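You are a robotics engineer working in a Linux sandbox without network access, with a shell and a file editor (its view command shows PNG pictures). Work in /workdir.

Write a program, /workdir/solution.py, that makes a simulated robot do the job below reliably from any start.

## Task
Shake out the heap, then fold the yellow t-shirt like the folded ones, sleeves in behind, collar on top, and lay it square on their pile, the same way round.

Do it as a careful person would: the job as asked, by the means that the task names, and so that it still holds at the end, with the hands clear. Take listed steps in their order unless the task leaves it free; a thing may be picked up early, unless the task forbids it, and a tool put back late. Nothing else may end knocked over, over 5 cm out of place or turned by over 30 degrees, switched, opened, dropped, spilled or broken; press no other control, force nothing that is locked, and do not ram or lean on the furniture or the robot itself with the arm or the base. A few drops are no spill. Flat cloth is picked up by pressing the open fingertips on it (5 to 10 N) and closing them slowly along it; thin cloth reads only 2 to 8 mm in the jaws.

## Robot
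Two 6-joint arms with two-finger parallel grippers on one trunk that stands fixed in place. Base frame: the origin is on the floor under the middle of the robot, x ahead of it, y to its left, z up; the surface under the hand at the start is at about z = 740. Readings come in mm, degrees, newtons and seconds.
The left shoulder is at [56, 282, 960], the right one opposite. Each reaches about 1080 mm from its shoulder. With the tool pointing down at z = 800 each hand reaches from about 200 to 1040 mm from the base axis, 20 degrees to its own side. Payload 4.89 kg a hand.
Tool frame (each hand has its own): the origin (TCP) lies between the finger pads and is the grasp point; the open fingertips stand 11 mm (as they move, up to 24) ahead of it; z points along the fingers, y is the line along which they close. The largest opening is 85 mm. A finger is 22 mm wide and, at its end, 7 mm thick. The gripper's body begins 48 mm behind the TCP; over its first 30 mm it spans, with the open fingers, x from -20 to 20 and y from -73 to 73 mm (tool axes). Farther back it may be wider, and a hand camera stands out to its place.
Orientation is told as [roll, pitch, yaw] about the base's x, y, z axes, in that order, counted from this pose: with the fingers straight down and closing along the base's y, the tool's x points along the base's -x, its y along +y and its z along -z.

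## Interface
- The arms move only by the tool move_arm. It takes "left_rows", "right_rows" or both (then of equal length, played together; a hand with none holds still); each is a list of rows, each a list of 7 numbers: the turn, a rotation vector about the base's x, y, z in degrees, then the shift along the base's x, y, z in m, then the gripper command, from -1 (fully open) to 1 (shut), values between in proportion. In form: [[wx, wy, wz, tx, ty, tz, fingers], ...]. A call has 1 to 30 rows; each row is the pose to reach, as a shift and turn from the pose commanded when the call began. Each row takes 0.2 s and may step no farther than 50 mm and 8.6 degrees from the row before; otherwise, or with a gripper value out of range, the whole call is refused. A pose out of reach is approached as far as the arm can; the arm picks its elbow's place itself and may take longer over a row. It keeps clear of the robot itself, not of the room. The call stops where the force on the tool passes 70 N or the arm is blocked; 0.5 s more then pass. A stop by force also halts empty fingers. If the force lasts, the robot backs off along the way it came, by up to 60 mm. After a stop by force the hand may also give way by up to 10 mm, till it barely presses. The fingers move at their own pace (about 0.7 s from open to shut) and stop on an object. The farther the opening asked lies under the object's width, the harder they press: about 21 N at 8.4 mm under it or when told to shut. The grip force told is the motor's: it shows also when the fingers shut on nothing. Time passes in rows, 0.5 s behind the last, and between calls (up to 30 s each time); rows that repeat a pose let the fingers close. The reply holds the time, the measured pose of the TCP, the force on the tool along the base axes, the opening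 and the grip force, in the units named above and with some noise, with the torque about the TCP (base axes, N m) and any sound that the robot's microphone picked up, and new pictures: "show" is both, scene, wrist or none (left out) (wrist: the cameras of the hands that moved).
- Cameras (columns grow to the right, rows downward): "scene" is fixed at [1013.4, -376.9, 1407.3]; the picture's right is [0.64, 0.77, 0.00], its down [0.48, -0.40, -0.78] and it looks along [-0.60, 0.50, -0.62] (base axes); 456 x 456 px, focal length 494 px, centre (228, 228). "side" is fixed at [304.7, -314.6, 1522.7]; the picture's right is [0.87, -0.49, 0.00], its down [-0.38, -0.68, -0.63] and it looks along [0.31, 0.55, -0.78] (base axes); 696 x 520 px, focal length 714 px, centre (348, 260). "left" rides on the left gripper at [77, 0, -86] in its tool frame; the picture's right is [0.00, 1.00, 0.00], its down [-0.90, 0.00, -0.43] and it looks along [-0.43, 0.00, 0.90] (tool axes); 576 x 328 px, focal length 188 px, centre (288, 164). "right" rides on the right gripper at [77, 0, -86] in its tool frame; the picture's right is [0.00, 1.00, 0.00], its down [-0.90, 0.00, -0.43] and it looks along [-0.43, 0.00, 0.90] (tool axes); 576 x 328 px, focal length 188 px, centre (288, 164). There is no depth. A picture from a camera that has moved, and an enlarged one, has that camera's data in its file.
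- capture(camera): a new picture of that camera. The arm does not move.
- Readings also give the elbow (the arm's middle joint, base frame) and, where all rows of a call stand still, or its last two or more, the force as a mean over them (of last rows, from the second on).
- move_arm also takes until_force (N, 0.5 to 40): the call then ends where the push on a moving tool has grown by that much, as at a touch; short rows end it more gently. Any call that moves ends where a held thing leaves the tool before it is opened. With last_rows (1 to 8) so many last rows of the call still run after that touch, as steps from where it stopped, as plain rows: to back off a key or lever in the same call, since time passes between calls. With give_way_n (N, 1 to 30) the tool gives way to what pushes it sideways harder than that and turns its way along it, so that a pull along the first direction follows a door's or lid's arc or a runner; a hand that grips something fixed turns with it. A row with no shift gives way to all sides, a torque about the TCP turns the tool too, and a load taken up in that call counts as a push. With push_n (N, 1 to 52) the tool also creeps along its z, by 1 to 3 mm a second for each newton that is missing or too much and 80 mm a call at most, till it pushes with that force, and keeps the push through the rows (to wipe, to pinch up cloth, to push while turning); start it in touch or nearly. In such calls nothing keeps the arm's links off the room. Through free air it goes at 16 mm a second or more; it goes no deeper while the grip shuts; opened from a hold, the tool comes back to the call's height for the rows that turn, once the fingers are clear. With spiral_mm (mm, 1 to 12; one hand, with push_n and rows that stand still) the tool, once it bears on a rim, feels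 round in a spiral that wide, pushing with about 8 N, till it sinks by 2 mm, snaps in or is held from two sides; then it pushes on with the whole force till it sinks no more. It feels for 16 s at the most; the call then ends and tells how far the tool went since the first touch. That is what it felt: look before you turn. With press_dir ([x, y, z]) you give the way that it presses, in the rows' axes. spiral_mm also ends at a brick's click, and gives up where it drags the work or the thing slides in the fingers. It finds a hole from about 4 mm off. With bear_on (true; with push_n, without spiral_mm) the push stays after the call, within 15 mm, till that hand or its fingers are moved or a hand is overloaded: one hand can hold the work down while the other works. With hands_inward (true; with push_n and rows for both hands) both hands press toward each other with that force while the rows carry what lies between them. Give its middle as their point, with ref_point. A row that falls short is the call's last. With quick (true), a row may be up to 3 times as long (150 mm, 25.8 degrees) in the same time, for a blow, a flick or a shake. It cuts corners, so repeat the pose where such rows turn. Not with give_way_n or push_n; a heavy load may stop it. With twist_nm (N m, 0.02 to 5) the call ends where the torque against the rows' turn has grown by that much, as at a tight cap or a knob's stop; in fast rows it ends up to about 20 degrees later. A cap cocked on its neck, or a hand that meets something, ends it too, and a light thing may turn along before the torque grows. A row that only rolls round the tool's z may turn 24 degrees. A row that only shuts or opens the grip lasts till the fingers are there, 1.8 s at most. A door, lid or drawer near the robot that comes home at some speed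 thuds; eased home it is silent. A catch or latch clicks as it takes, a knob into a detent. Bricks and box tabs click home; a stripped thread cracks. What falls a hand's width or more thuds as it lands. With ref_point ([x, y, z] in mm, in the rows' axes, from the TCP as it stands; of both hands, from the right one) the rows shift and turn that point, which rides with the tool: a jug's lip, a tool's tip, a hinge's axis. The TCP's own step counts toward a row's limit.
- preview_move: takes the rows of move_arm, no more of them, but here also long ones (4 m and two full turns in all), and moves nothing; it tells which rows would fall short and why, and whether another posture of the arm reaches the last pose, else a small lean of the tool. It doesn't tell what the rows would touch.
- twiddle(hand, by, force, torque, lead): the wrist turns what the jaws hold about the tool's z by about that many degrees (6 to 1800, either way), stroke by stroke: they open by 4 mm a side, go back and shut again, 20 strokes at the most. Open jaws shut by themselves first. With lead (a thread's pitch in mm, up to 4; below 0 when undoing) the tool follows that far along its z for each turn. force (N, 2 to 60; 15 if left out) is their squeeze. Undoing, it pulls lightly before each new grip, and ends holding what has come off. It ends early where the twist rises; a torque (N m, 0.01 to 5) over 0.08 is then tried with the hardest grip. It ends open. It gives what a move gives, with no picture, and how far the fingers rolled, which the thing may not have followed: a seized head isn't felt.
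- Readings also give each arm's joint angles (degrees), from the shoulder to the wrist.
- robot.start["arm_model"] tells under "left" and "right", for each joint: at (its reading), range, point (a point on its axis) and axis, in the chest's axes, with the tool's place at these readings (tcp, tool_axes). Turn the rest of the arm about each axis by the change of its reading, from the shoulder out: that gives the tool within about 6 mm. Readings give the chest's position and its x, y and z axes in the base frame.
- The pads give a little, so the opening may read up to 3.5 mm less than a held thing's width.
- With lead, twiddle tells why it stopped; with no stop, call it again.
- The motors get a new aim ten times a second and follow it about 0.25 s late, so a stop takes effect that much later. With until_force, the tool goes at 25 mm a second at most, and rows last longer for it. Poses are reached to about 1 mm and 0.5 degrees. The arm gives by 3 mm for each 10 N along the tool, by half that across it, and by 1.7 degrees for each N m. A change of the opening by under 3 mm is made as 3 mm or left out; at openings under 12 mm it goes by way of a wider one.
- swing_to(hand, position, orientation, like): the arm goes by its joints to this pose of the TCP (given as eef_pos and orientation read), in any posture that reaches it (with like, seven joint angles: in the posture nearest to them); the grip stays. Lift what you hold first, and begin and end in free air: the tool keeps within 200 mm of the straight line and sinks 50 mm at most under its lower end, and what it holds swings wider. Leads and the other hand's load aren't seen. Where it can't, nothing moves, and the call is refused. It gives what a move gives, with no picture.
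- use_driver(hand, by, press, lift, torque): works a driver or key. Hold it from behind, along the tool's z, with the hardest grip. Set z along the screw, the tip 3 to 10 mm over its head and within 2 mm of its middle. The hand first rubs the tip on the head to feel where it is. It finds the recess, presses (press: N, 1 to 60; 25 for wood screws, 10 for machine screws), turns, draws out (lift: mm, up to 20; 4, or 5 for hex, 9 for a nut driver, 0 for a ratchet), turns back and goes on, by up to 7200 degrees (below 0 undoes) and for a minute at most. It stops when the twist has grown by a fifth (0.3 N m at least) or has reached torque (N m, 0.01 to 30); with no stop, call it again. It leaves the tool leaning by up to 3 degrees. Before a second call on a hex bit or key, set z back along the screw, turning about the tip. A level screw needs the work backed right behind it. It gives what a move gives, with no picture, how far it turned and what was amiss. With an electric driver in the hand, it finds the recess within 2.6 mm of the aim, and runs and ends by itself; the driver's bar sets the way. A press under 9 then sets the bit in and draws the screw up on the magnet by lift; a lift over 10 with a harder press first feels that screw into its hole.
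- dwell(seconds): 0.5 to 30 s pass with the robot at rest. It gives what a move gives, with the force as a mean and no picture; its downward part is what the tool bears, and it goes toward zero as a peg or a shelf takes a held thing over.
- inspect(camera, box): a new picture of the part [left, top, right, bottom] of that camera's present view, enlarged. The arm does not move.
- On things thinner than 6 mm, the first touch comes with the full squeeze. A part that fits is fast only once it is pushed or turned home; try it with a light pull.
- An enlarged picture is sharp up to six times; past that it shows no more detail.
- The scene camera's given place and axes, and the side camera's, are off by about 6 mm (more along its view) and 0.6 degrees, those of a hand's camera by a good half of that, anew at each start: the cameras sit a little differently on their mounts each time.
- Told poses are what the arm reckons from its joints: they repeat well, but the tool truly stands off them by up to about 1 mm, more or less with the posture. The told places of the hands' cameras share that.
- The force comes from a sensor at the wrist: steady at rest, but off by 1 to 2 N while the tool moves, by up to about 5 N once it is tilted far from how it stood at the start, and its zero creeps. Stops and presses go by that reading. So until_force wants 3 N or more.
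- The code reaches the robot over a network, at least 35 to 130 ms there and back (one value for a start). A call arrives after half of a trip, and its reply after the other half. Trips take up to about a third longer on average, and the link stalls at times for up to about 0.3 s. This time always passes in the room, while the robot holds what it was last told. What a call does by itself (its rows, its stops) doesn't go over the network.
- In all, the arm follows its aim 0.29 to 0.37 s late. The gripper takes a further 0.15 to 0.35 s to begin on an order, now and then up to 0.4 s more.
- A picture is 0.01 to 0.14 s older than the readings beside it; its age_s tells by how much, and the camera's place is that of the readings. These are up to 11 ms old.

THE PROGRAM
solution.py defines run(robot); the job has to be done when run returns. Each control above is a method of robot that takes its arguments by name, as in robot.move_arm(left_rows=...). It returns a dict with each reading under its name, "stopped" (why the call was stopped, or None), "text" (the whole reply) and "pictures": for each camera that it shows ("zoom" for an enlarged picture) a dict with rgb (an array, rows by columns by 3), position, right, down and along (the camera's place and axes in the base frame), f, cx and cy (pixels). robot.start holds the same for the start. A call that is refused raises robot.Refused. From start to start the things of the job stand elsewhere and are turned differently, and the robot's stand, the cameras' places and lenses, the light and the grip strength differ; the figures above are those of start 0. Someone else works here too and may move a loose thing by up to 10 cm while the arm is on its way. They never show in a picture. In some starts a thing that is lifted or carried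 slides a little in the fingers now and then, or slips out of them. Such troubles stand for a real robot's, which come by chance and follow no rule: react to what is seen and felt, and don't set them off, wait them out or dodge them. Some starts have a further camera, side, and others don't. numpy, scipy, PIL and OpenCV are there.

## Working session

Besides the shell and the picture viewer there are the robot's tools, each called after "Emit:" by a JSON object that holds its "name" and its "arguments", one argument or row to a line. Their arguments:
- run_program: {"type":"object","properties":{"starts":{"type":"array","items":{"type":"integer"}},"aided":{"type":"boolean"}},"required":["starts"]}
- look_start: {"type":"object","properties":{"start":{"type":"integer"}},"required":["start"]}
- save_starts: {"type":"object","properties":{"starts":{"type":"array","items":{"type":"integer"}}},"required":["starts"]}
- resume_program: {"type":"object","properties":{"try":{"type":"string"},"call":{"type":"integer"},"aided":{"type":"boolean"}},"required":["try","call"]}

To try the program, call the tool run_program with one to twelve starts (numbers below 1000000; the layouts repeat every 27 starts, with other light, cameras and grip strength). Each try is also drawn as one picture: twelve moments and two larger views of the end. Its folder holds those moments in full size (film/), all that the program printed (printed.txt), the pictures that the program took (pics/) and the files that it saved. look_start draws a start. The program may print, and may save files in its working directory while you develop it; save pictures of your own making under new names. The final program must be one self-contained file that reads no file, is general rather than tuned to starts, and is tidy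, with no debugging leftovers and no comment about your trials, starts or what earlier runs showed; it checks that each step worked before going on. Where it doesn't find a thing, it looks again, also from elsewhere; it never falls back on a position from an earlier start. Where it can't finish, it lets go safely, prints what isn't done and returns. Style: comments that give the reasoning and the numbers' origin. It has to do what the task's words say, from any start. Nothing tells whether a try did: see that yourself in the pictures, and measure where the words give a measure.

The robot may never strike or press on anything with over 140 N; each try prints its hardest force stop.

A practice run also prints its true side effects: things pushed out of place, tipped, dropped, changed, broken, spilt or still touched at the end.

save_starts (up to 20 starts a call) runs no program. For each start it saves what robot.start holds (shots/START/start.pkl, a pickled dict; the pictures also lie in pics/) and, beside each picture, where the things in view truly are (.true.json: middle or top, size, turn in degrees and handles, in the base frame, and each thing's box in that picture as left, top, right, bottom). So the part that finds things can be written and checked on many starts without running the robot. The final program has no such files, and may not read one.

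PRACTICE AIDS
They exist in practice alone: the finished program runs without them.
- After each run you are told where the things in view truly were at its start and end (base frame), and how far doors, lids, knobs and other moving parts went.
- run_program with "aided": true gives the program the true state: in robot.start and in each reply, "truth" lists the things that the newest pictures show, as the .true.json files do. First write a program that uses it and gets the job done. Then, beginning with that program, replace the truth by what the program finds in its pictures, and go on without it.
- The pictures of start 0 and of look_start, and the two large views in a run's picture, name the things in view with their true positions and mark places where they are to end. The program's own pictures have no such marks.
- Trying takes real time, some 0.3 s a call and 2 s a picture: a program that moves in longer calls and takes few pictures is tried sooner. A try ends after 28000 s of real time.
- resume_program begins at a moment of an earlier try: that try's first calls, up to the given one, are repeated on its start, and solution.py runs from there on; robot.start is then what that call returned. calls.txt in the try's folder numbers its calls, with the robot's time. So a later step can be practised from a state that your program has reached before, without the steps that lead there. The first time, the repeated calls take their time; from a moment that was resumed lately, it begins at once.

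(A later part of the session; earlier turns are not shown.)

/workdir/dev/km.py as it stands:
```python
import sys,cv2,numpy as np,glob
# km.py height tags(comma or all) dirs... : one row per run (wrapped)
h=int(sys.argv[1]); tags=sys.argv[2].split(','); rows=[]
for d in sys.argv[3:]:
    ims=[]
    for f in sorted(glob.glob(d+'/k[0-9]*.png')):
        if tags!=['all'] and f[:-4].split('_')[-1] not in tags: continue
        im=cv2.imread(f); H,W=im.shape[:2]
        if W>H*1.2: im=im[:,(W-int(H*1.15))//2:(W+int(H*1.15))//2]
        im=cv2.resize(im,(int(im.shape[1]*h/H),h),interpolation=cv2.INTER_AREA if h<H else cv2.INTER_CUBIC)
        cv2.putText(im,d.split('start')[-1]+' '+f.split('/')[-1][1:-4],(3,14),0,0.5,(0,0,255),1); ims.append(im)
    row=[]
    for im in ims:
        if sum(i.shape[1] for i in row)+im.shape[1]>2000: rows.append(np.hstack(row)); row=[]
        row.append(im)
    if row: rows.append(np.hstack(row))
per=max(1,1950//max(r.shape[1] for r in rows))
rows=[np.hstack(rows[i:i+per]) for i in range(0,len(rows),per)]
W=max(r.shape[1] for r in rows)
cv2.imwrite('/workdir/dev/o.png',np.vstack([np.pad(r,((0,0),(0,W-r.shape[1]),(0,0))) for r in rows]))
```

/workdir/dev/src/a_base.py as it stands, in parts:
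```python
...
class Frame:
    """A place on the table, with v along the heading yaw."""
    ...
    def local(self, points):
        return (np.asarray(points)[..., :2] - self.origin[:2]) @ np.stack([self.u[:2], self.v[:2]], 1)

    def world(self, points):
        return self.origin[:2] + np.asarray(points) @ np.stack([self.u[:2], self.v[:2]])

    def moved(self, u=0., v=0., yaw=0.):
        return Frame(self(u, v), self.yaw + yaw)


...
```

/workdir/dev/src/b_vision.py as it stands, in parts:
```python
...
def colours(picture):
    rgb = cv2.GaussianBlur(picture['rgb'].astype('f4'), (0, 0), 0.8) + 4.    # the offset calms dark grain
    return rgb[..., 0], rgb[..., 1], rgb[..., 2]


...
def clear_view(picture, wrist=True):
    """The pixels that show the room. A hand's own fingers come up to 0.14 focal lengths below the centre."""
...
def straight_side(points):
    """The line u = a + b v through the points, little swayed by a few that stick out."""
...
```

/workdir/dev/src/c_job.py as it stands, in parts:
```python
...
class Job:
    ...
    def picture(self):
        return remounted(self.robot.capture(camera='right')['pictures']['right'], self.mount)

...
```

```bash
cd /workdir; for s in 30 57 84 111 138 165 192 219; do echo == $s; grep -A1 -B1 -E 'push_n' runs/019_start$s/log.txt | grep push_n | tail -1 | cut -c50-230; grep -E '# V|W pinched|W up|# shape' runs/019_start$s/log.txt | cut -c1-150; done; tail -12 runs/019_start84/log.txt | cut -c1-300 | grep -v '^    '; python3 dev/km.py 300 bundle,pinched,up,hang,pile runs/019_start{30,57,111,138,165,192,219}
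```

```text
== 30
s_dir': [0, 0, -1]} | r tip [679.7  90.4 743.9] miss 12.2 F [-0.6 -0.5  2.4] g 0.0/31.5 sf -78
# V {'m': 'B1', 'short': 10, 'depth': 42, 'hem': 82, 'push': 8, 'tilt': 0}
# shape (frame=F(429.2,-91.8,44.0) length=443.55 widths=[175.2 191. ] bulge=1.31)
# shape (frame=F(577.1,51.8,43.5) length=226.65 widths=[187.  190.4] bulge=1.04)
# shape (frame=F(536.2,-36.1,41.4) length=232.38 widths=[183.9 190.5] bulge=1.62)
   W pinched hem [-18, 34, 742] [27, 34, 743] slv [-24, 106, 753] [25, 96, 761] neck [1, 13, 742] top 774.0 box [88, 229] [-90, 225] [-90, 16] [93, 23
   W up hem [-18, 34, 745] [27, 34, 744] slv [-25, 107, 753] [26, 97, 761] neck [1, 13, 742] top 774.0 box [88, 229] [-90, 225] [-90, 16] [93, 23] pil
# shape (frame=F(537.3,-38.1,42.8) length=200.30 widths=[165.2 168.8] bulge=1.10)
== 57
s_dir': [0, 0, -1]} | r tip [676.5  91.4 744.8] miss 11.3 F [-0.3  1.1  6.2] g 1.6/16.0 sf -80
# V {'m': 'B1', 'short': 10, 'depth': 42, 'hem': 74, 'push': 8, 'tilt': 0}
# shape (frame=F(423.6,-90.9,43.3) length=442.52 widths=[164.4 190.2] bulge=1.68)
# shape (frame=F(577.4,52.7,43.0) length=225.58 widths=[178.7 189.8] bulge=2.56)
# shape (frame=F(536.6,-34.9,42.1) length=229.15 widths=[176.9 190.1] bulge=0.84)
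   W pinched hem [-14, 31, 742] [16, 35, 742] slv [-26, 92, 754] [41, 94, 755] neck [-2, 15, 742] top 774.0 box [80, 227] [-86, 220] [-92, 18] [95, 20
   W up hem [76, 156, 852] [80, 158, 868] slv [-27, 91, 754] [43, 94, 755] neck [-2, 12, 742] top 1001.0 box [75, 214] [-79, 209] [-93, 16] [95, 20] p
# shape (frame=F(645.2,-376.6,39.0) length=190.79 widths=[294.2 279.9] bulge=16.08)
== 84
s_dir': [0, 0, -1]} | l tip [402.8 -27.7 743.6] miss 5.4 F [-0.2 -1.6  5.3] g 4.8/5.6 sf -349 | r tip [ 486.5 -114.8  744.3] miss 4.8 F [-2.  -0.8  6. ] g 5.5/7.1 sf -393
# V {'m': 'B1', 'short': 10, 'depth': 42, 'hem': 74, 'push': 6, 'tilt': 10}
# shape (frame=F(427.2,-87.8,43.6) length=442.73 widths=[168.  189.9] bulge=1.86)
== 111
s_dir': [0, 0, -1]} | r tip [668.2  87.1 746.4] miss 9.6 F [1.6 1.3 5.7] g 2.8/13.7 sf -82
# V {'m': 'B1', 'short': 24, 'depth': 55, 'hem': 78, 'push': 8, 'tilt': 0}
# shape (frame=F(431.3,-95.0,45.5) length=443.81 widths=[169.4 184.3] bulge=1.03)
# shape (frame=F(578.7,51.6,45.6) length=231.01 widths=[180.6 184.1] bulge=1.60)
# shape (frame=F(542.2,-38.2,44.9) length=232.55 widths=[178.7 185.5] bulge=1.14)
   W pinched hem [8, 50, 741] [23, 44, 746] slv [-21, 105, 756] [25, 95, 758] neck [-4, 18, 742] top 775.0 box [89, 23] [87, 231] [-90, 230] [-81, 18]
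   W up hem [12, 192, 985] [-49, 148, 886] slv [-21, 105, 757] [28, 93, 762] neck [-4, 15, 742] top 996.0 box [90, 23] [87, 216] [-85, 201] [-82, 17] 
# shape (frame=F(620.6,-330.8,17.8) length=222.70 widths=[276.5 272.4] bulge=11.31)
== 138
s_dir': [0, 0, -1]} | l tip [530.2  35.6 756.4] miss 7.0 F [ 2.6 -1.8  1.2] g 0.0/23.3 sf -461 | r tip [613.6 -38.2 744.4] miss 11.6 F [-1.5  0.   5.9] g 0.0/23.4 sf -241
# V {'m': 'B2', 'short': 10, 'depth': 36, 'hem': 82, 'push': 8, 'tilt': 0, 'apart': 60}
# shape (frame=F(429.1,-91.8,44.1) length=443.22 widths=[176.2 194.6] bulge=1.29)
# shape (frame=F(574.9,49.9,43.2) length=229.85 widths=[187.8 192.4] bulge=1.71)
# shape (frame=F(700.9,149.0,-131.8) length=233.86 widths=[187.4 192.7] bulge=0.95)
   W pinched hem [-19, 36, 744] [25, 38, 743] slv [-27, 105, 756] [29, 98, 758] neck [3, 16, 742] top 777.0 box [-89, 228] [-90, 18] [96, 34] [87, 231
   W up hem [-20, 34, 745] [24, 35, 744] slv [-27, 105, 755] [29, 98, 757] neck [2, 14, 742] top 777.0 box [-89, 228] [-91, 17] [96, 29] [87, 231] pil
# shape (frame=F(546.7,-24.1,49.1) length=205.46 widths=[172.6 166. ] bulge=0.72)
== 165
s_dir': [0, 0, -1]} | l tip [536.4  32.1 750.3] miss 13.0 F [ 1.1 -3.   6.6] g 0.0/30.5 sf -443 | r tip [623.5 -37.5 741.4] miss 14.6 F [-1.  -1.9  7.3] g 2.9/9.4 sf -277
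# V {'m': 'B2', 'short': 10, 'depth': 36, 'hem': 82, 'push': 7, 'tilt': 10, 'apart': 60}
# shape (frame=F(430.3,-92.7,44.2) length=442.24 widths=[173.6 195.5] bulge=1.22)
# shape (frame=F(579.4,48.4,44.9) length=229.26 widths=[193.3 192.3] bulge=1.56)
# shape (frame=F(699.0,153.9,-128.5) length=232.40 widths=[190.6 194.1] bulge=0.88)
   W pinched hem [-10, 43, 744] [27, 43, 746] slv [-19, 107, 756] [33, 99, 761] neck [7, 26, 744] top 778.0 box [-89, 231] [-86, 20] [94, 39] [90, 232
   W up hem [-40, 153, 796] [40, 212, 790] slv [0, 168, 829] [6, 212, 791] neck [53, 186, 976] top 1015.0 box [-96, 163] [-84, 100] [103, 194] [1, 254
# shape (frame=F(715.0,-442.0,58.5) length=271.62 widths=[197.3 262.1] bulge=30.16)
== 192
s_dir': [0, 0, -1]} | l tip [533.5  31.5 753.5] miss 9.9 F [-2.5 -1.4  5.8] g 1.5/26.8 sf -455 | r tip [612.6 -33.8 745.5] miss 10.5 F [-1.7 -2.9  9.4] g 0.0/21.6 sf -239
# V {'m': 'B2', 'short': 0, 'depth': 30, 'hem': 82, 'push': 8, 'tilt': 0, 'apart': 55}
# shape (frame=F(429.8,-94.3,45.0) length=443.87 widths=[171.4 191.2] bulge=1.02)
# shape (frame=F(571.8,47.4,44.0) length=223.27 widths=[184.1 190.4] bulge=2.09)
# shape (frame=F(693.5,153.5,-129.1) length=225.97 widths=[185.7 191.4] bulge=1.49)
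   W pinched hem [-13, 24, 743] [27, 22, 744] slv [-25, 101, 756] [28, 96, 759] neck [0, 13, 742] top 775.0 box [-85, 218] [-91, 22] [97, 26] [91, 214
   W up hem [-81, 162, 927] [-99, 130, 795] slv [-26, 100, 756] [31, 94, 761] neck [0, 11, 742] top 1011.0 box [-91, 191] [-91, 17] [96, 23] [91, 197]
# shape (frame=F(685.9,-395.0,85.8) length=256.71 widths=[177.1 275.3] bulge=21.48)
== 219
s_dir': [0, 0, -1]} | l tip [553.4  42.2 753. ] miss 10.5 F [-3.1 -3.1  9.5] g 3.2/13.4 sf -445 | r tip [615.5 -11.4 746.7] miss 9.3 F [-1.8 -1.7  7.9] g 3.6/36.0 sf -223
# V {'m': 'B2', 'short': 10, 'depth': 46, 'hem': 80, 'push': 8, 'tilt': 0, 'apart': 45}
# shape (frame=F(427.7,-90.8,43.9) length=442.32 widths=[165.8 195. ] bulge=1.56)
# shape (frame=F(578.9,53.8,43.0) length=224.36 widths=[184.6 192.5] bulge=2.60)
# shape (frame=F(701.6,154.4,-131.3) length=227.14 widths=[185.8 192.4] bulge=1.12)
   W pinched hem [-5, 36, 745] [25, 33, 745] slv [-18, 106, 756] [28, 91, 758] neck [1, 19, 742] top 776.0 box [-85, 218] [-91, 20] [89, 25] [89, 218]
   W up hem [-14, 173, 988] [29, 179, 992] slv [-18, 108, 756] [30, 93, 760] neck [0, 17, 742] top 1006.0 box [-81, 209] [-95, 24] [89, 22] [89, 201] 
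# shape (frame=F(661.6,-381.4,34.9) length=222.63 widths=[257.1 295.5] bulge=13.33)
  File "solution.py", line 432, in find
  File "solution.py", line 415, in look
  File "solution.py", line 181, in travel
  File "solution.py", line 165, in go
<run_path>.Trouble: an arm did not get where it was sent: out of reach
```

View /workdir/dev/o.png

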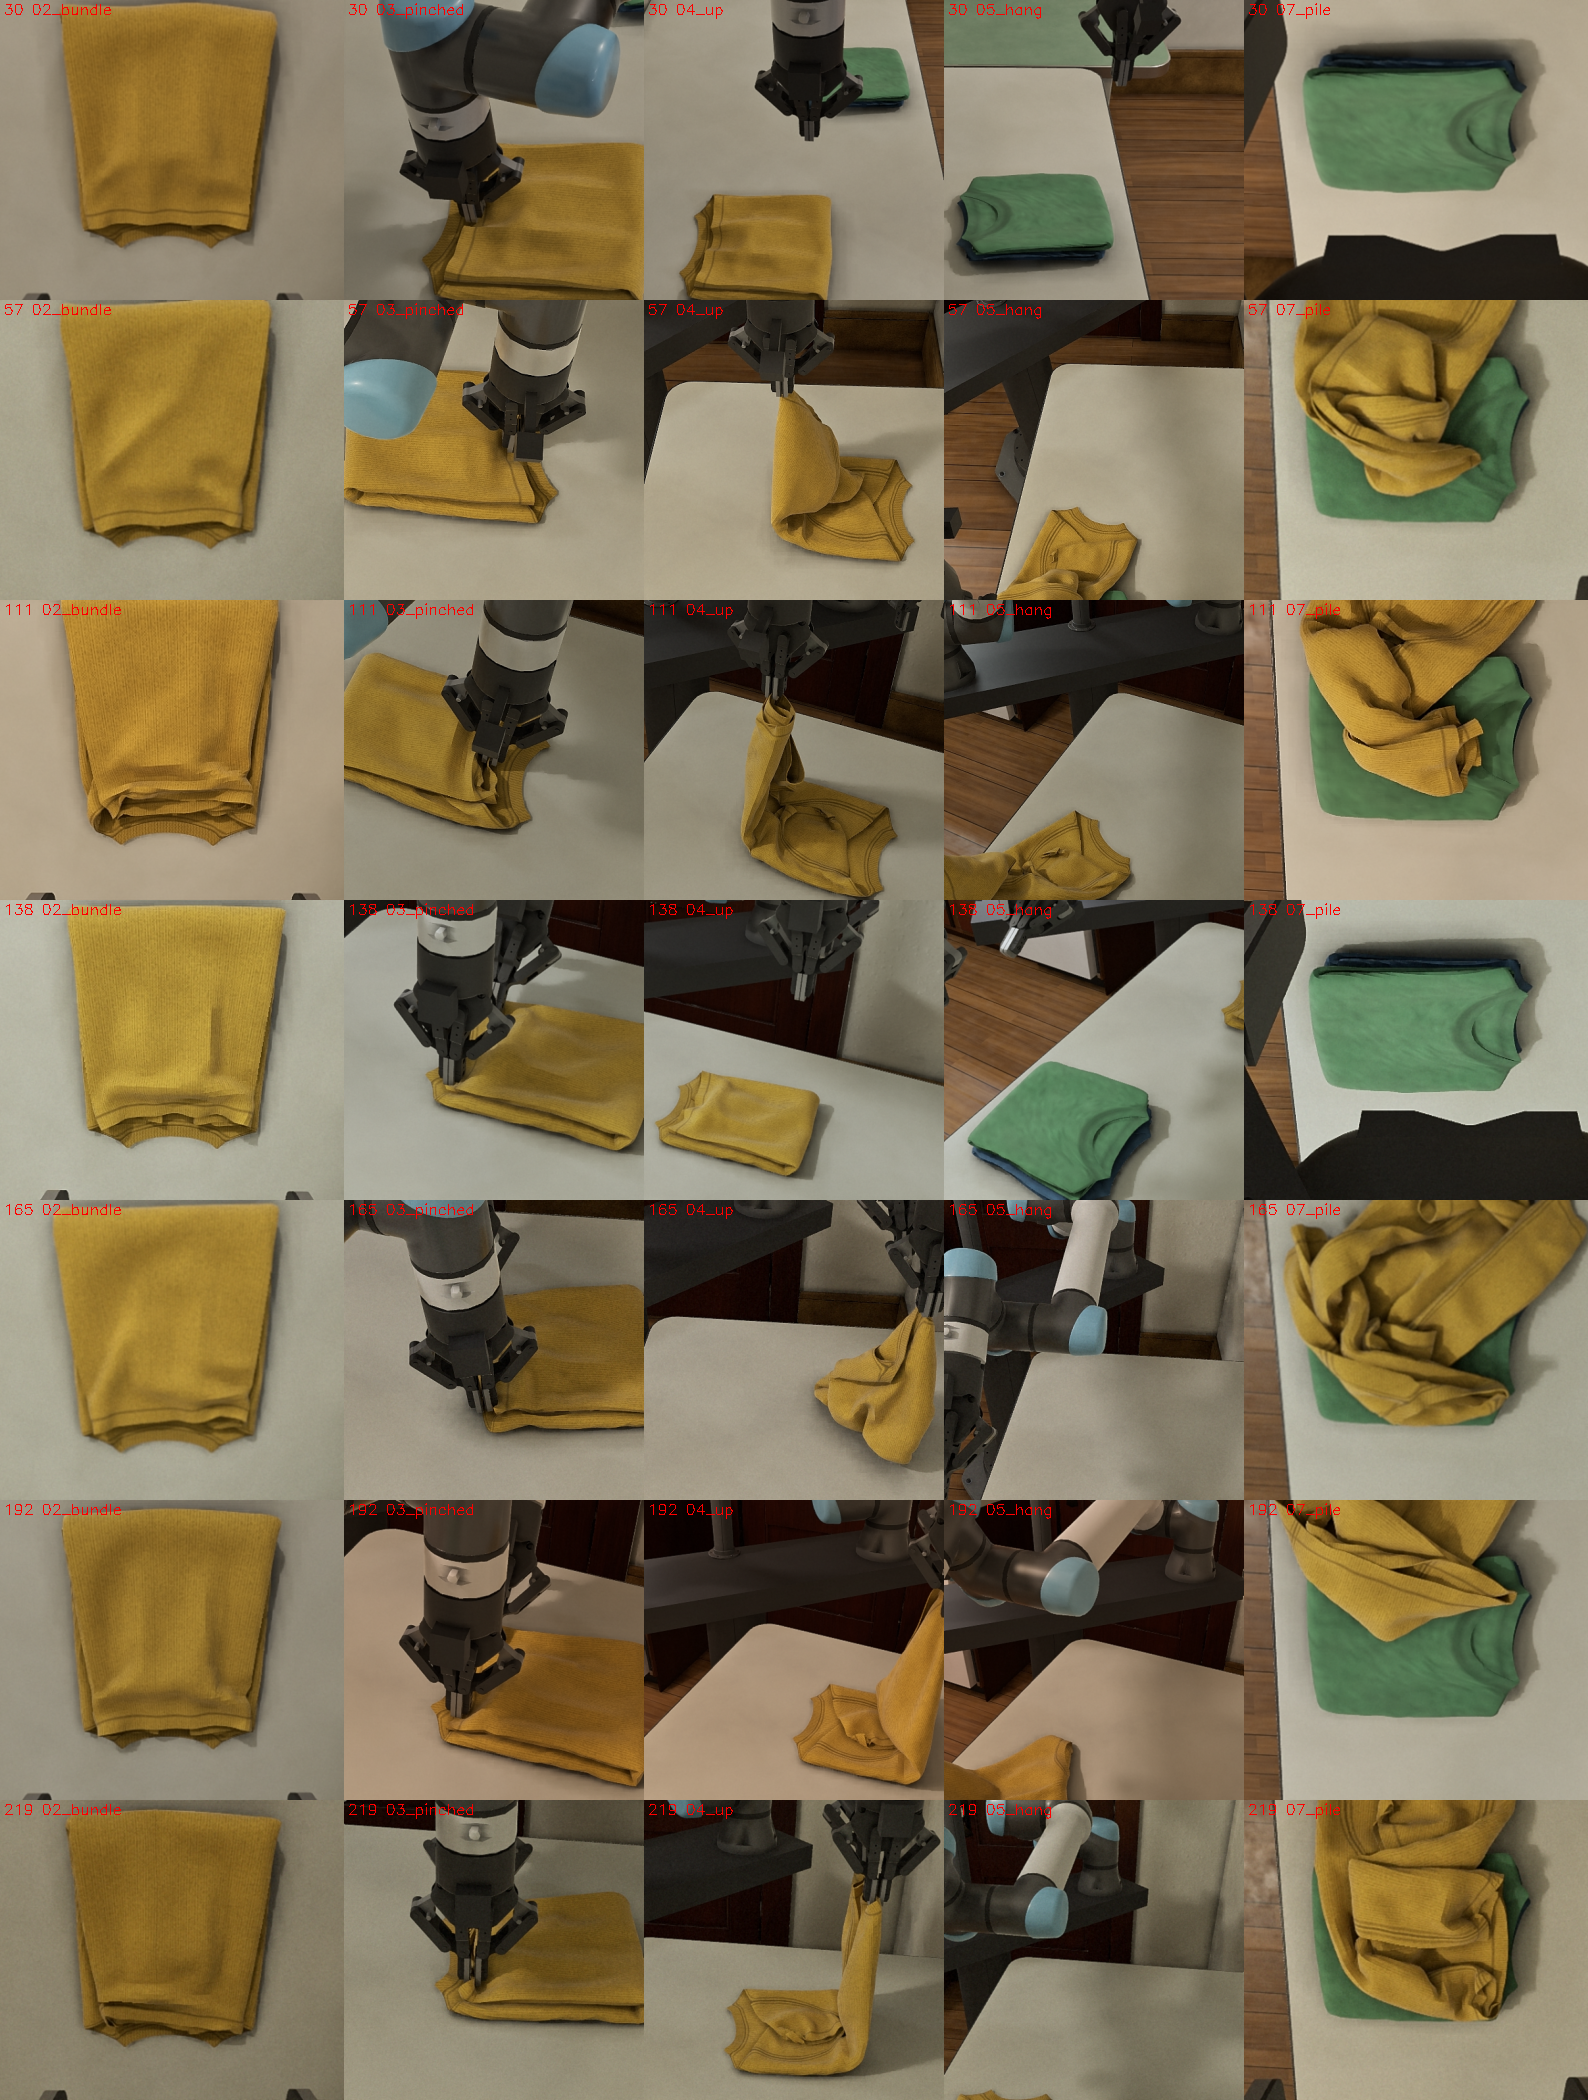

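```bash
cd /workdir && ls runs/019_start30/pics | head -40; cat dev/m.py; cat dev/reach.py | head -60; grep -B2 -A1 '>>' runs/019_start84/log.txt | cut -c1-300
```

```text
000_left.json
000_left.png
000_right.json
000_right.png
000_scene.json
000_scene.png
000_side.json
000_side.png
002_right.json
002_right.png
005_right.json
005_right.png
007_right.json
007_right.png
010_right.json
010_right.png
013_right.json
013_right.png
015_right.json
015_right.png
018_right.json
018_right.png
020_right.json
020_right.png
038_right.json
038_right.png
039_zoom.json
039_zoom.png
051_right.json
051_right.png
052_zoom.json
052_zoom.png
059_right.json
059_right.png
064_scene.json
064_scene.png
065_zoom.json
065_zoom.png
067_scene.json
067_scene.png
import sys,cv2,numpy as np,glob
# montage: m.py cols height files...
cols=int(sys.argv[1]); h=int(sys.argv[2]); fs=sys.argv[3:]
ims=[]
for f in fs:
    im=cv2.imread(f); im=cv2.resize(im,(int(im.shape[1]*h/im.shape[0]),h),interpolation=cv2.INTER_AREA if h<im.shape[0] else cv2.INTER_CUBIC)
    cv2.putText(im,f.split('/')[-1][:-4],(3,14),0,0.45,(0,0,255),1); ims.append(im)
rows=[np.hstack(ims[i:i+cols]) for i in range(0,len(ims),cols)]
W=max(r.shape[1] for r in rows)
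cv2.imwrite('/workdir/dev/o.png',np.vstack([np.pad(r,((0,0),(0,W-r.shape[1]),(0,0))) for r in rows]))
import sys; sys.path.insert(0,'dev')
import json
from lib0 import *
for s in range(27):
    th={}
    for c in ('left','right','scene','side'):
        try:
            for t in json.load(open(f'shots/{s}/pics/000_{c}.true.json'))['things']: th[t['name']]=t
        except: pass
    if 'folded green t-shirt' not in th: continue
    g=th['folded green t-shirt']; a=np.radians(g['yaw']+90); P=Frame(g['centre'],(np.cos(a),np.sin(a)))
    out=[]
    for u,v,z in ((-72,-85,795),(-72,170,1000)):
        p=P(u,v,z); best=[]
        for phi in (42,50,60):
            bb=min((arm('left',*tip(p,rot(Z,az)@rot(P.v,-phi)@down(P.yaw-90),0)[:2])[0],az) for az in range(-40,41,5))
            b0=arm('left',*tip(p,rot(P.v,-phi)@down(P.yaw-90),0)[:2])[0]
            best.append((round(bb[0]),bb[1],round(b0)))
        out.append((round(np.linalg.norm((p-BASE['left'])[:2])),best))
    print(s,g['yaw'],out)
  [ 295r  75.8s] n=11 ok=True  | l tip [686.7 242.9 810. ] miss 2.6 F [ 0.   0.1 -0.6] g 23.6/0.1 sf -253 | r tip [769.7 156.4 810.3] miss 2.4 F [-0.6 -0.2 -0.2] g 23.9/0.0 sf 9
  [ 296r  76.8s] n=15 ok=False  | l tip [686.6 242.8 871.2] miss 282.3 F [-0.4  0.3 -0.3] g 23.6/0.1 sf -241 | r tip [768.3 155.4 859.3] miss 154.3 F [-0.3  0.2 -0.3] g 23.9/0.0 sf 18
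      >> ['right hand out of reach, approached as far as the arm can: row 2 (row 2: joint 3 at its end (1 is at the shoulder); short by 12.0 mm and 0.0 degrees)']
Traceback (most recent call last):
```

```bash
cd /workdir && python3 dev/m.py 3 328 runs/019_start30/pics/{010,013,015,018,038,059}_right.png runs/019_start138/pics/0{05,08,10}_right.png 2>&1 | tail -1; ls runs/019_start138/pics | grep right.png | tr '\n' ' '; grep -n "def arm" -A32 dev/lib0.py
```

```text
AttributeError: 'NoneType' object has no attribute 'shape'
000_right.png 002_right.png 005_right.png 007_right.png 010_right.png 013_right.png 015_right.png 018_right.png 036_right.png 048_right.png 056_right.png 077_right.png 079_right.png 84:def arm(h,p,R):
85-    """distance shoulder to wrist 1, and more"""
86-    W=np.asarray(p)-242*R[:,2]; d=W-BASE[h]; off=134. if h=='right' else -134.
87-    r=np.hypot(d[0],d[1])
88-    if r<140: return 0,None
89-    q1=np.arctan2(d[1],d[0])-np.arcsin(off/r)
90-    a=np.array([np.cos(q1),np.sin(q1),0]); l=np.cross(Z,a)
91-    ax5=np.cross(R[:,2],l); s5=np.linalg.norm(ax5); ax5/=s5
92-    W1=d-100*ax5
93-    return np.hypot(W1@a,W1[2]),dict(q1=np.degrees(q1),s5=s5,W=W,W1=W1+BASE[h])
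94-def projp(pic,P):
95-    d=np.asarray(P,float)-np.array(pic['position']); z=d@np.array(pic['along'])
96-    return np.array([pic['cx']+pic['f']*(d@np.array(pic['right']))/z, pic['cy']+pic['f']*(d@np.array(pic['down']))/z]),z
97-CAMS={}
98-def zoom(b,P,size=380,cams=('scene','side')):
99-    for c in cams:
100-        if c not in CAMS or c in('left','right'): CAMS[c]=b.r.capture(camera=c)['pictures'][c]
101-        pic=CAMS[c]; uv,z=projp(pic,P); r=size/2*pic['f']/z; H,W=pic['rgb'].shape[:2]
102-        r=min(r,H/2-1); x=np.clip(uv[0],r,W-r); y=np.clip(uv[1],r,H-r)
103-        b.r.inspect(camera=c,box=[int(x-r),int(y-r),int(x+r),int(y+r)])
104-def ik(h,p,R):
105-    d,i=arm(h,p,R)
106-    q1=np.radians(i['q1']); a=np.array([np.cos(q1),np.sin(q1),0]); l=np.cross(Z,a)
107-    ax5=np.cross(R[:,2],l); ax5/=np.linalg.norm(ax5)
108-    q7=np.degrees(np.arctan2(-np.cross(ax5,-R[:,0])@R[:,2],ax5@-R[:,0]))
109-    q6=np.degrees(np.arccos(np.clip(R[:,2]@l,-1,1)))
110-    return round(d),round(i['q1']),round(q6),round(q7)
111-def corner(p,R,g):
112-    """pose with the finger's lowest tip corner at p"""
113-    lean=np.clip(R[2,0]/0.15,-1,1)
114-    return tip(np.asarray(p)+11*lean*R[:,0],R,g)
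```

View /workdir/dev/o.png

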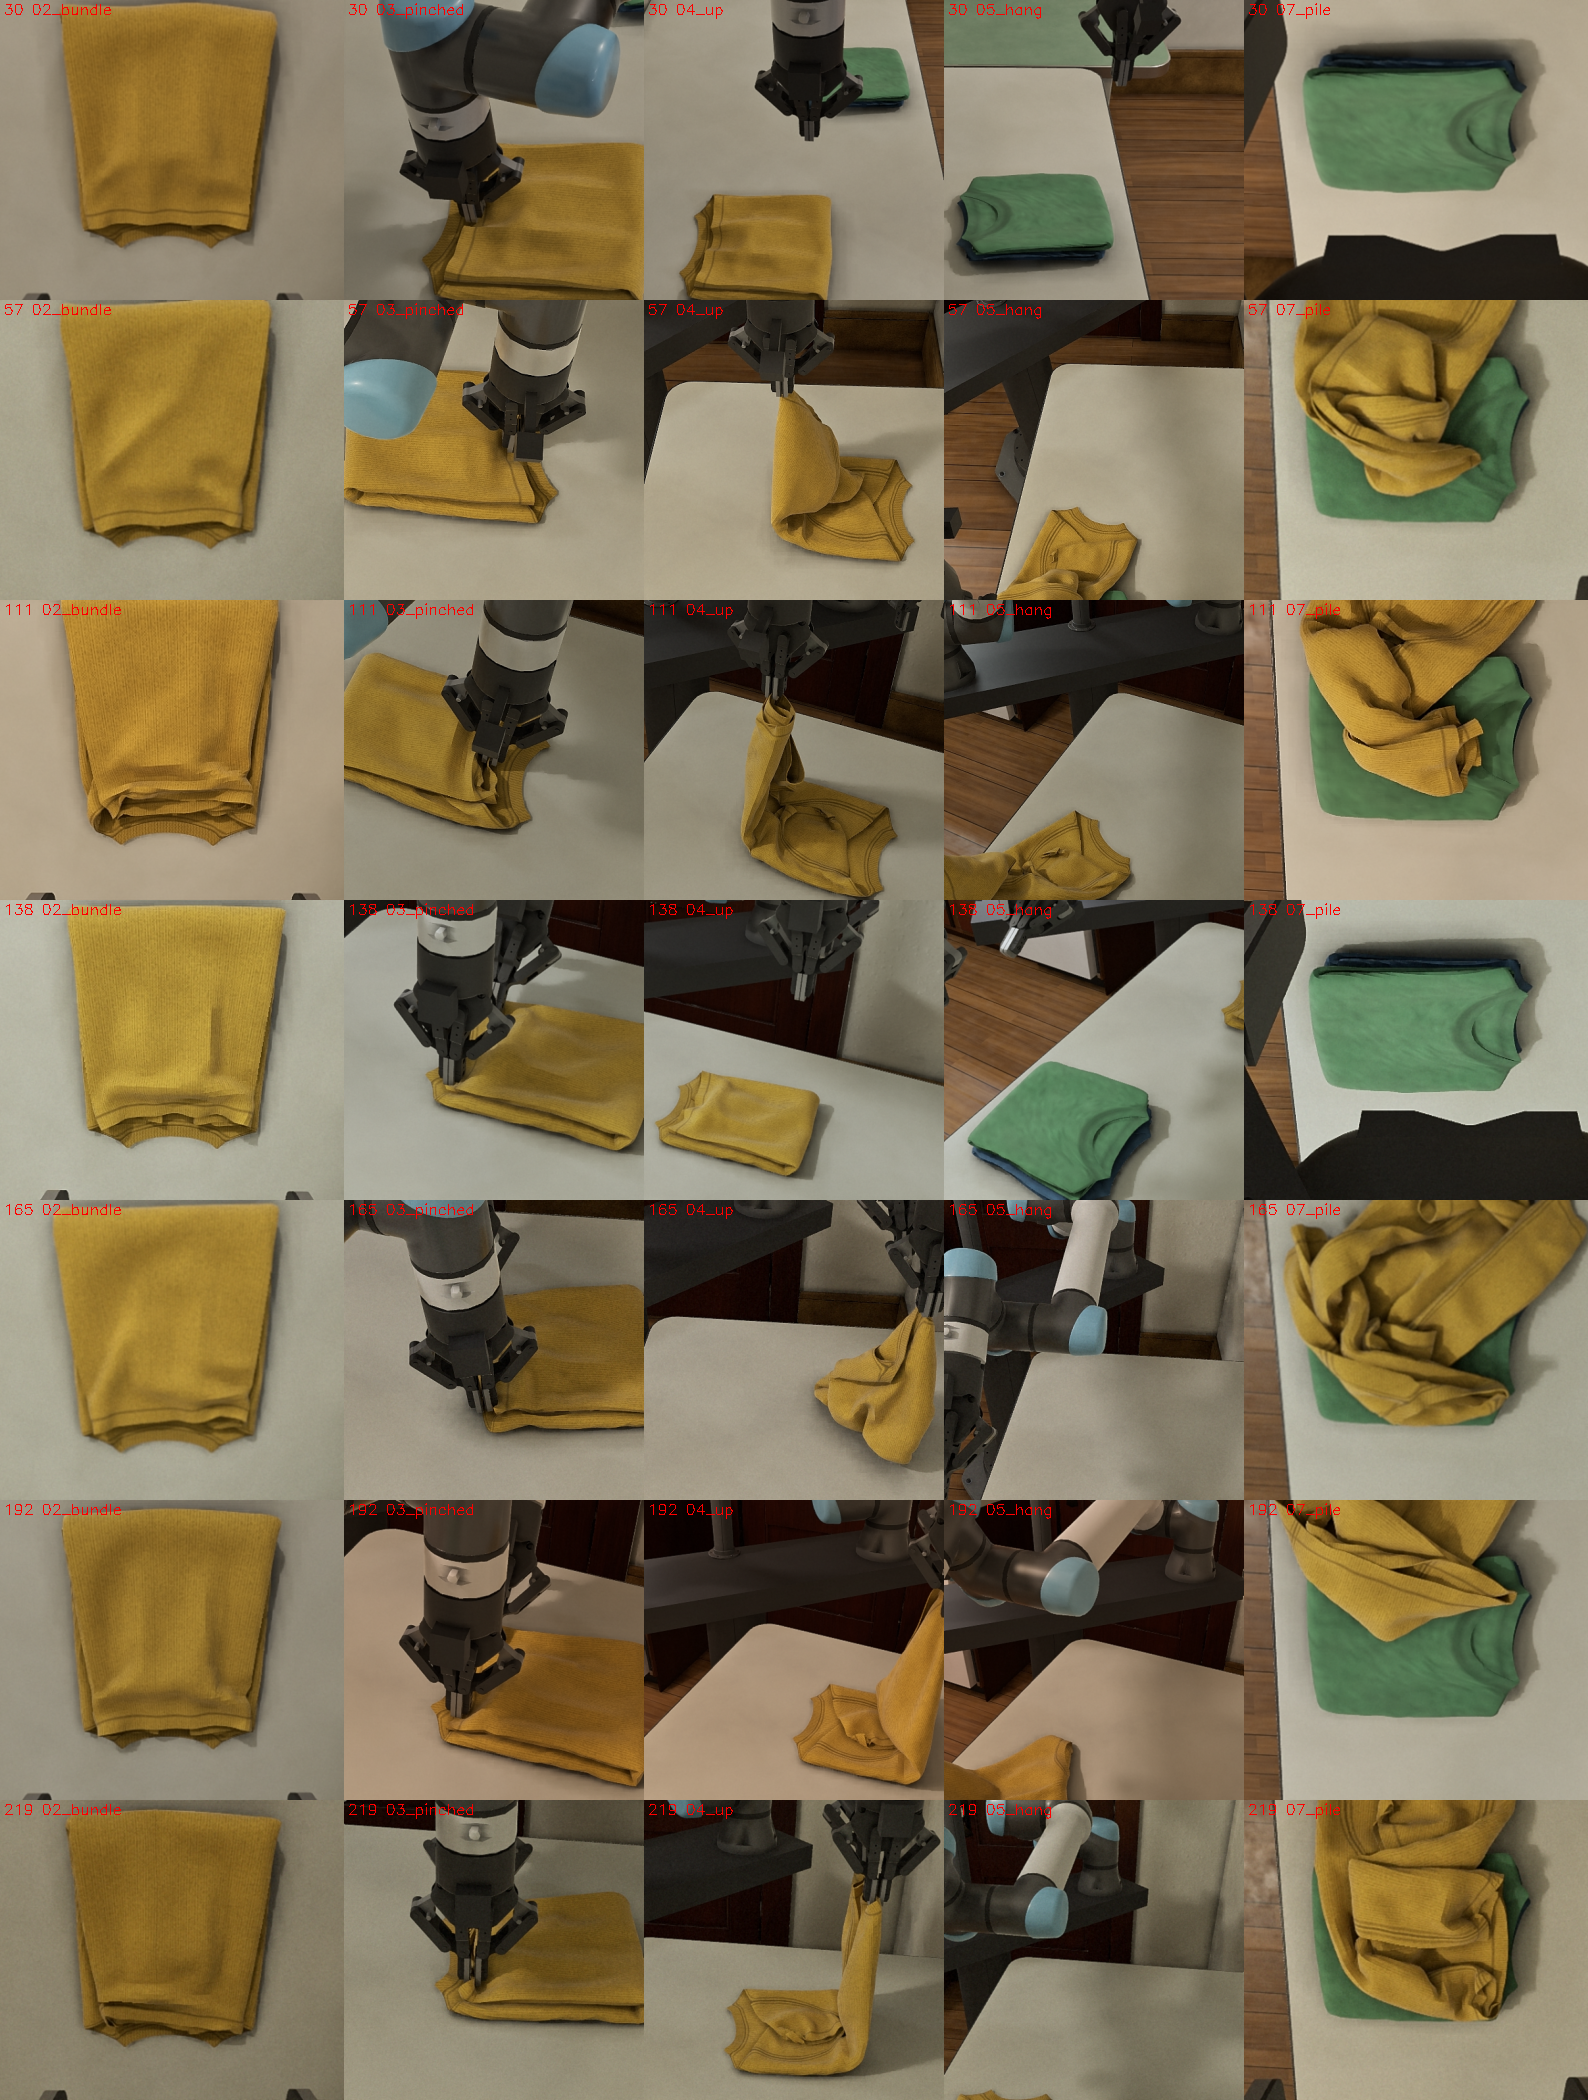

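```bash
cd /workdir && python3 dev/m.py 3 300 runs/019_start30/pics/{013,015,018,038}_right.png runs/019_start138/pics/{015,036}_right.png && echo made
```

```text
made
```

View /workdir/dev/o.png

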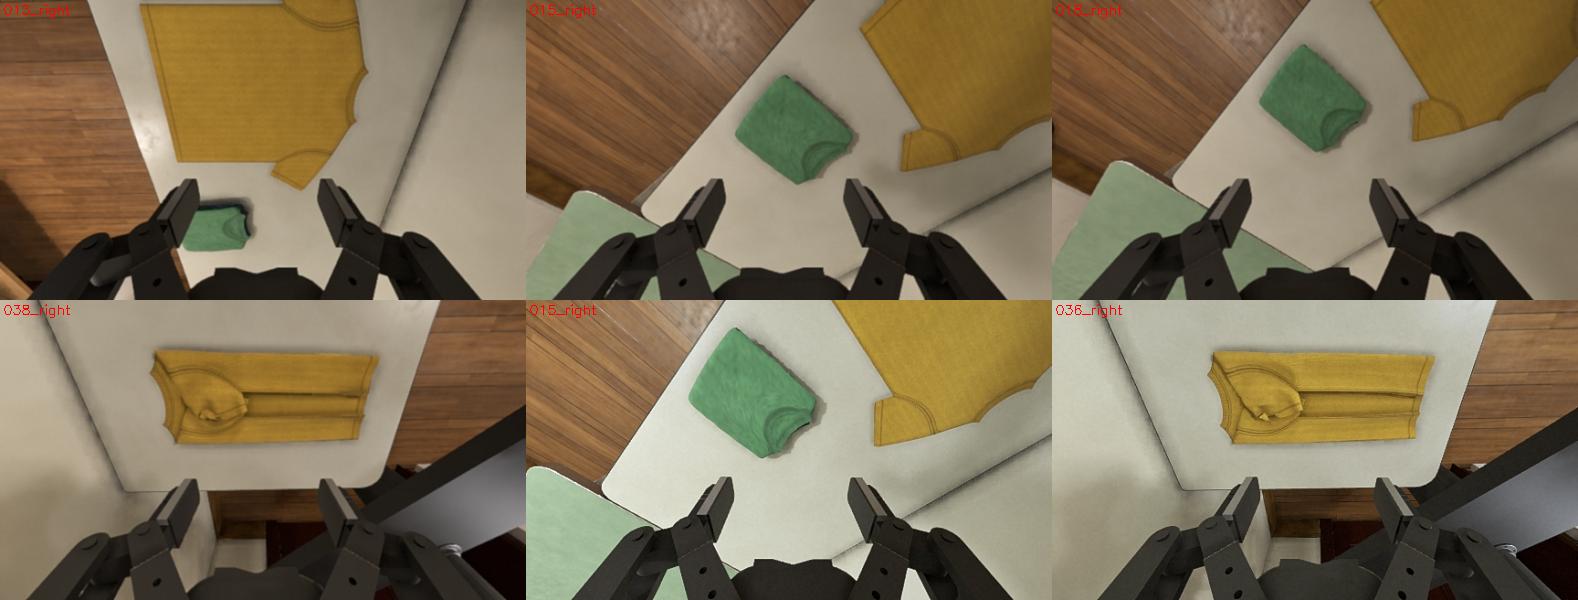

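```bash
cd /workdir && cat >> dev/src/b_vision.py <<'E'


def in_picture(picture, points, z):
    """The pixels at which these points, at height z, appear."""
    rays = np.concatenate([points, np.full(points.shape[:-1] + (1,), z)], -1) - picture['position']
    depth = np.maximum(rays @ picture['along'], 1.)
    return np.stack([picture['cx'] + picture['f'] * (rays @ picture['right']) / depth,
                     picture['cy'] + picture['f'] * (rays @ picture['down']) / depth], -1)


def front_edge(picture, near, z):
    """The table's edge within 150 of the frame near, as a frame with v onto the table; None if not seen."""
    us, vs = np.arange(-200., 201., 5.), np.arange(-150., 151.)
    pixels = in_picture(picture, near.world(np.stack(np.meshgrid(us, vs), -1)), z).astype('f4') - 0.5
    blue = cv2.remap(colours(picture)[2], pixels, None, cv2.INTER_LINEAR)
    clear = cv2.remap(clear_view(picture).astype('f4'), pixels, None, cv2.INTER_LINEAR) > 0.99
    # The pale top has about three times the blue of the wooden floor.
    rise = np.where(clear[8:] & clear[:-8], (blue[8:] - blue[:-8]) / (blue.max() + 1), 0.)
    strong = rise.max(0) > 0.15
    if strong.sum() < 25:
        return None
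    rows = rise.argmax(0)
    points = np.c_[vs[rows + 4], us][strong]
    offset, slope = straight_side(points)
    if np.sum(np.abs(points[:, 0] - offset - slope * points[:, 1]) < 4) < 25:
        return None
    return near.moved(v=offset, yaw=np.degrees(np.arctan(slope)))
E
cat > dev/tv6.py <<'E'
import sys,json,glob
exec(open('/workdir/dev/src/a_base.py').read()); exec(open('/workdir/dev/src/b_vision.py').read())
def load(f):
    p=json.load(open(f[:-4]+'.json')); p['rgb']=cv2.imread(f)[:,:,::-1]; return p
if __name__=='__main__':
  near=Frame((474.7,-137.2),43.5).moved(u=50)
  for f in sorted(glob.glob('/workdir/runs/019_start*/pics/*_right.png'))[:40]:
    p=load(f); e=front_edge(p,near,740)
    if e: print(f[-30:],near.local(e.origin).round(1),round(e.yaw,1),round(p['position'][2]))
E
head -c 400 runs/019_start30/pics/013_right.json; python3 dev/tv6.py
```

```text
{"position": [596.6, 61.1, 1139.6], "right": [0.7245, 0.6892, -0.0076], "down": [0.626, -0.6534, 0.4255], "along": [0.2884, -0.3131, -0.9048], "f": 188.3, "cx": 288.0, "cy": 164.0, "age_s": 0.038}19_start111/pics/000_right.png [  0.  -88.1] 45.1 1101
19_start111/pics/002_right.png [  0.  -88.5] 44.4 1279
19_start111/pics/010_right.png [  0.  -90.2] 44.9 1139
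19_start111/pics/013_right.png [  0.  -90.2] 44.5 1139
19_start111/pics/039_right.png [  0.  -90.5] 44.8 1117
19_start111/pics/058_right.png [  0.  -91.1] 44.9 1078
19_start111/pics/084_right.png [  0.  -87.6] 45.1 1259
19_start138/pics/000_right.png [  0. -86.] 45.2 1125
19_start138/pics/002_right.png [ -0.  -82.5] 44.1 1279
19_start138/pics/010_right.png [  0.  -86.4] 44.5 1139
19_start138/pics/013_right.png [  0.  -83.3] 44.3 1139
19_start138/pics/036_right.png [ -0.  -87.4] 44.3 1117
19_start138/pics/056_right.png [ -0.  -82.7] 44.3 1078
19_start138/pics/079_right.png [ -0.  -83.5] 44.4 1119
19_start165/pics/000_right.png [  0.  -90.5] 44.7 1140
19_start165/pics/002_right.png [ -0.  -92.9] 44.3 1279
19_start165/pics/010_right.png [ -0.  -89.1] 44.5 1139
19_start165/pics/013_right.png [ -0.  -98.8] 44.3 1140
19_start165/pics/038_right.png [  0.  -89.5] 44.5 1117
19_start165/pics/059_right.png [   0.  -100.2] 44.2 1078
```

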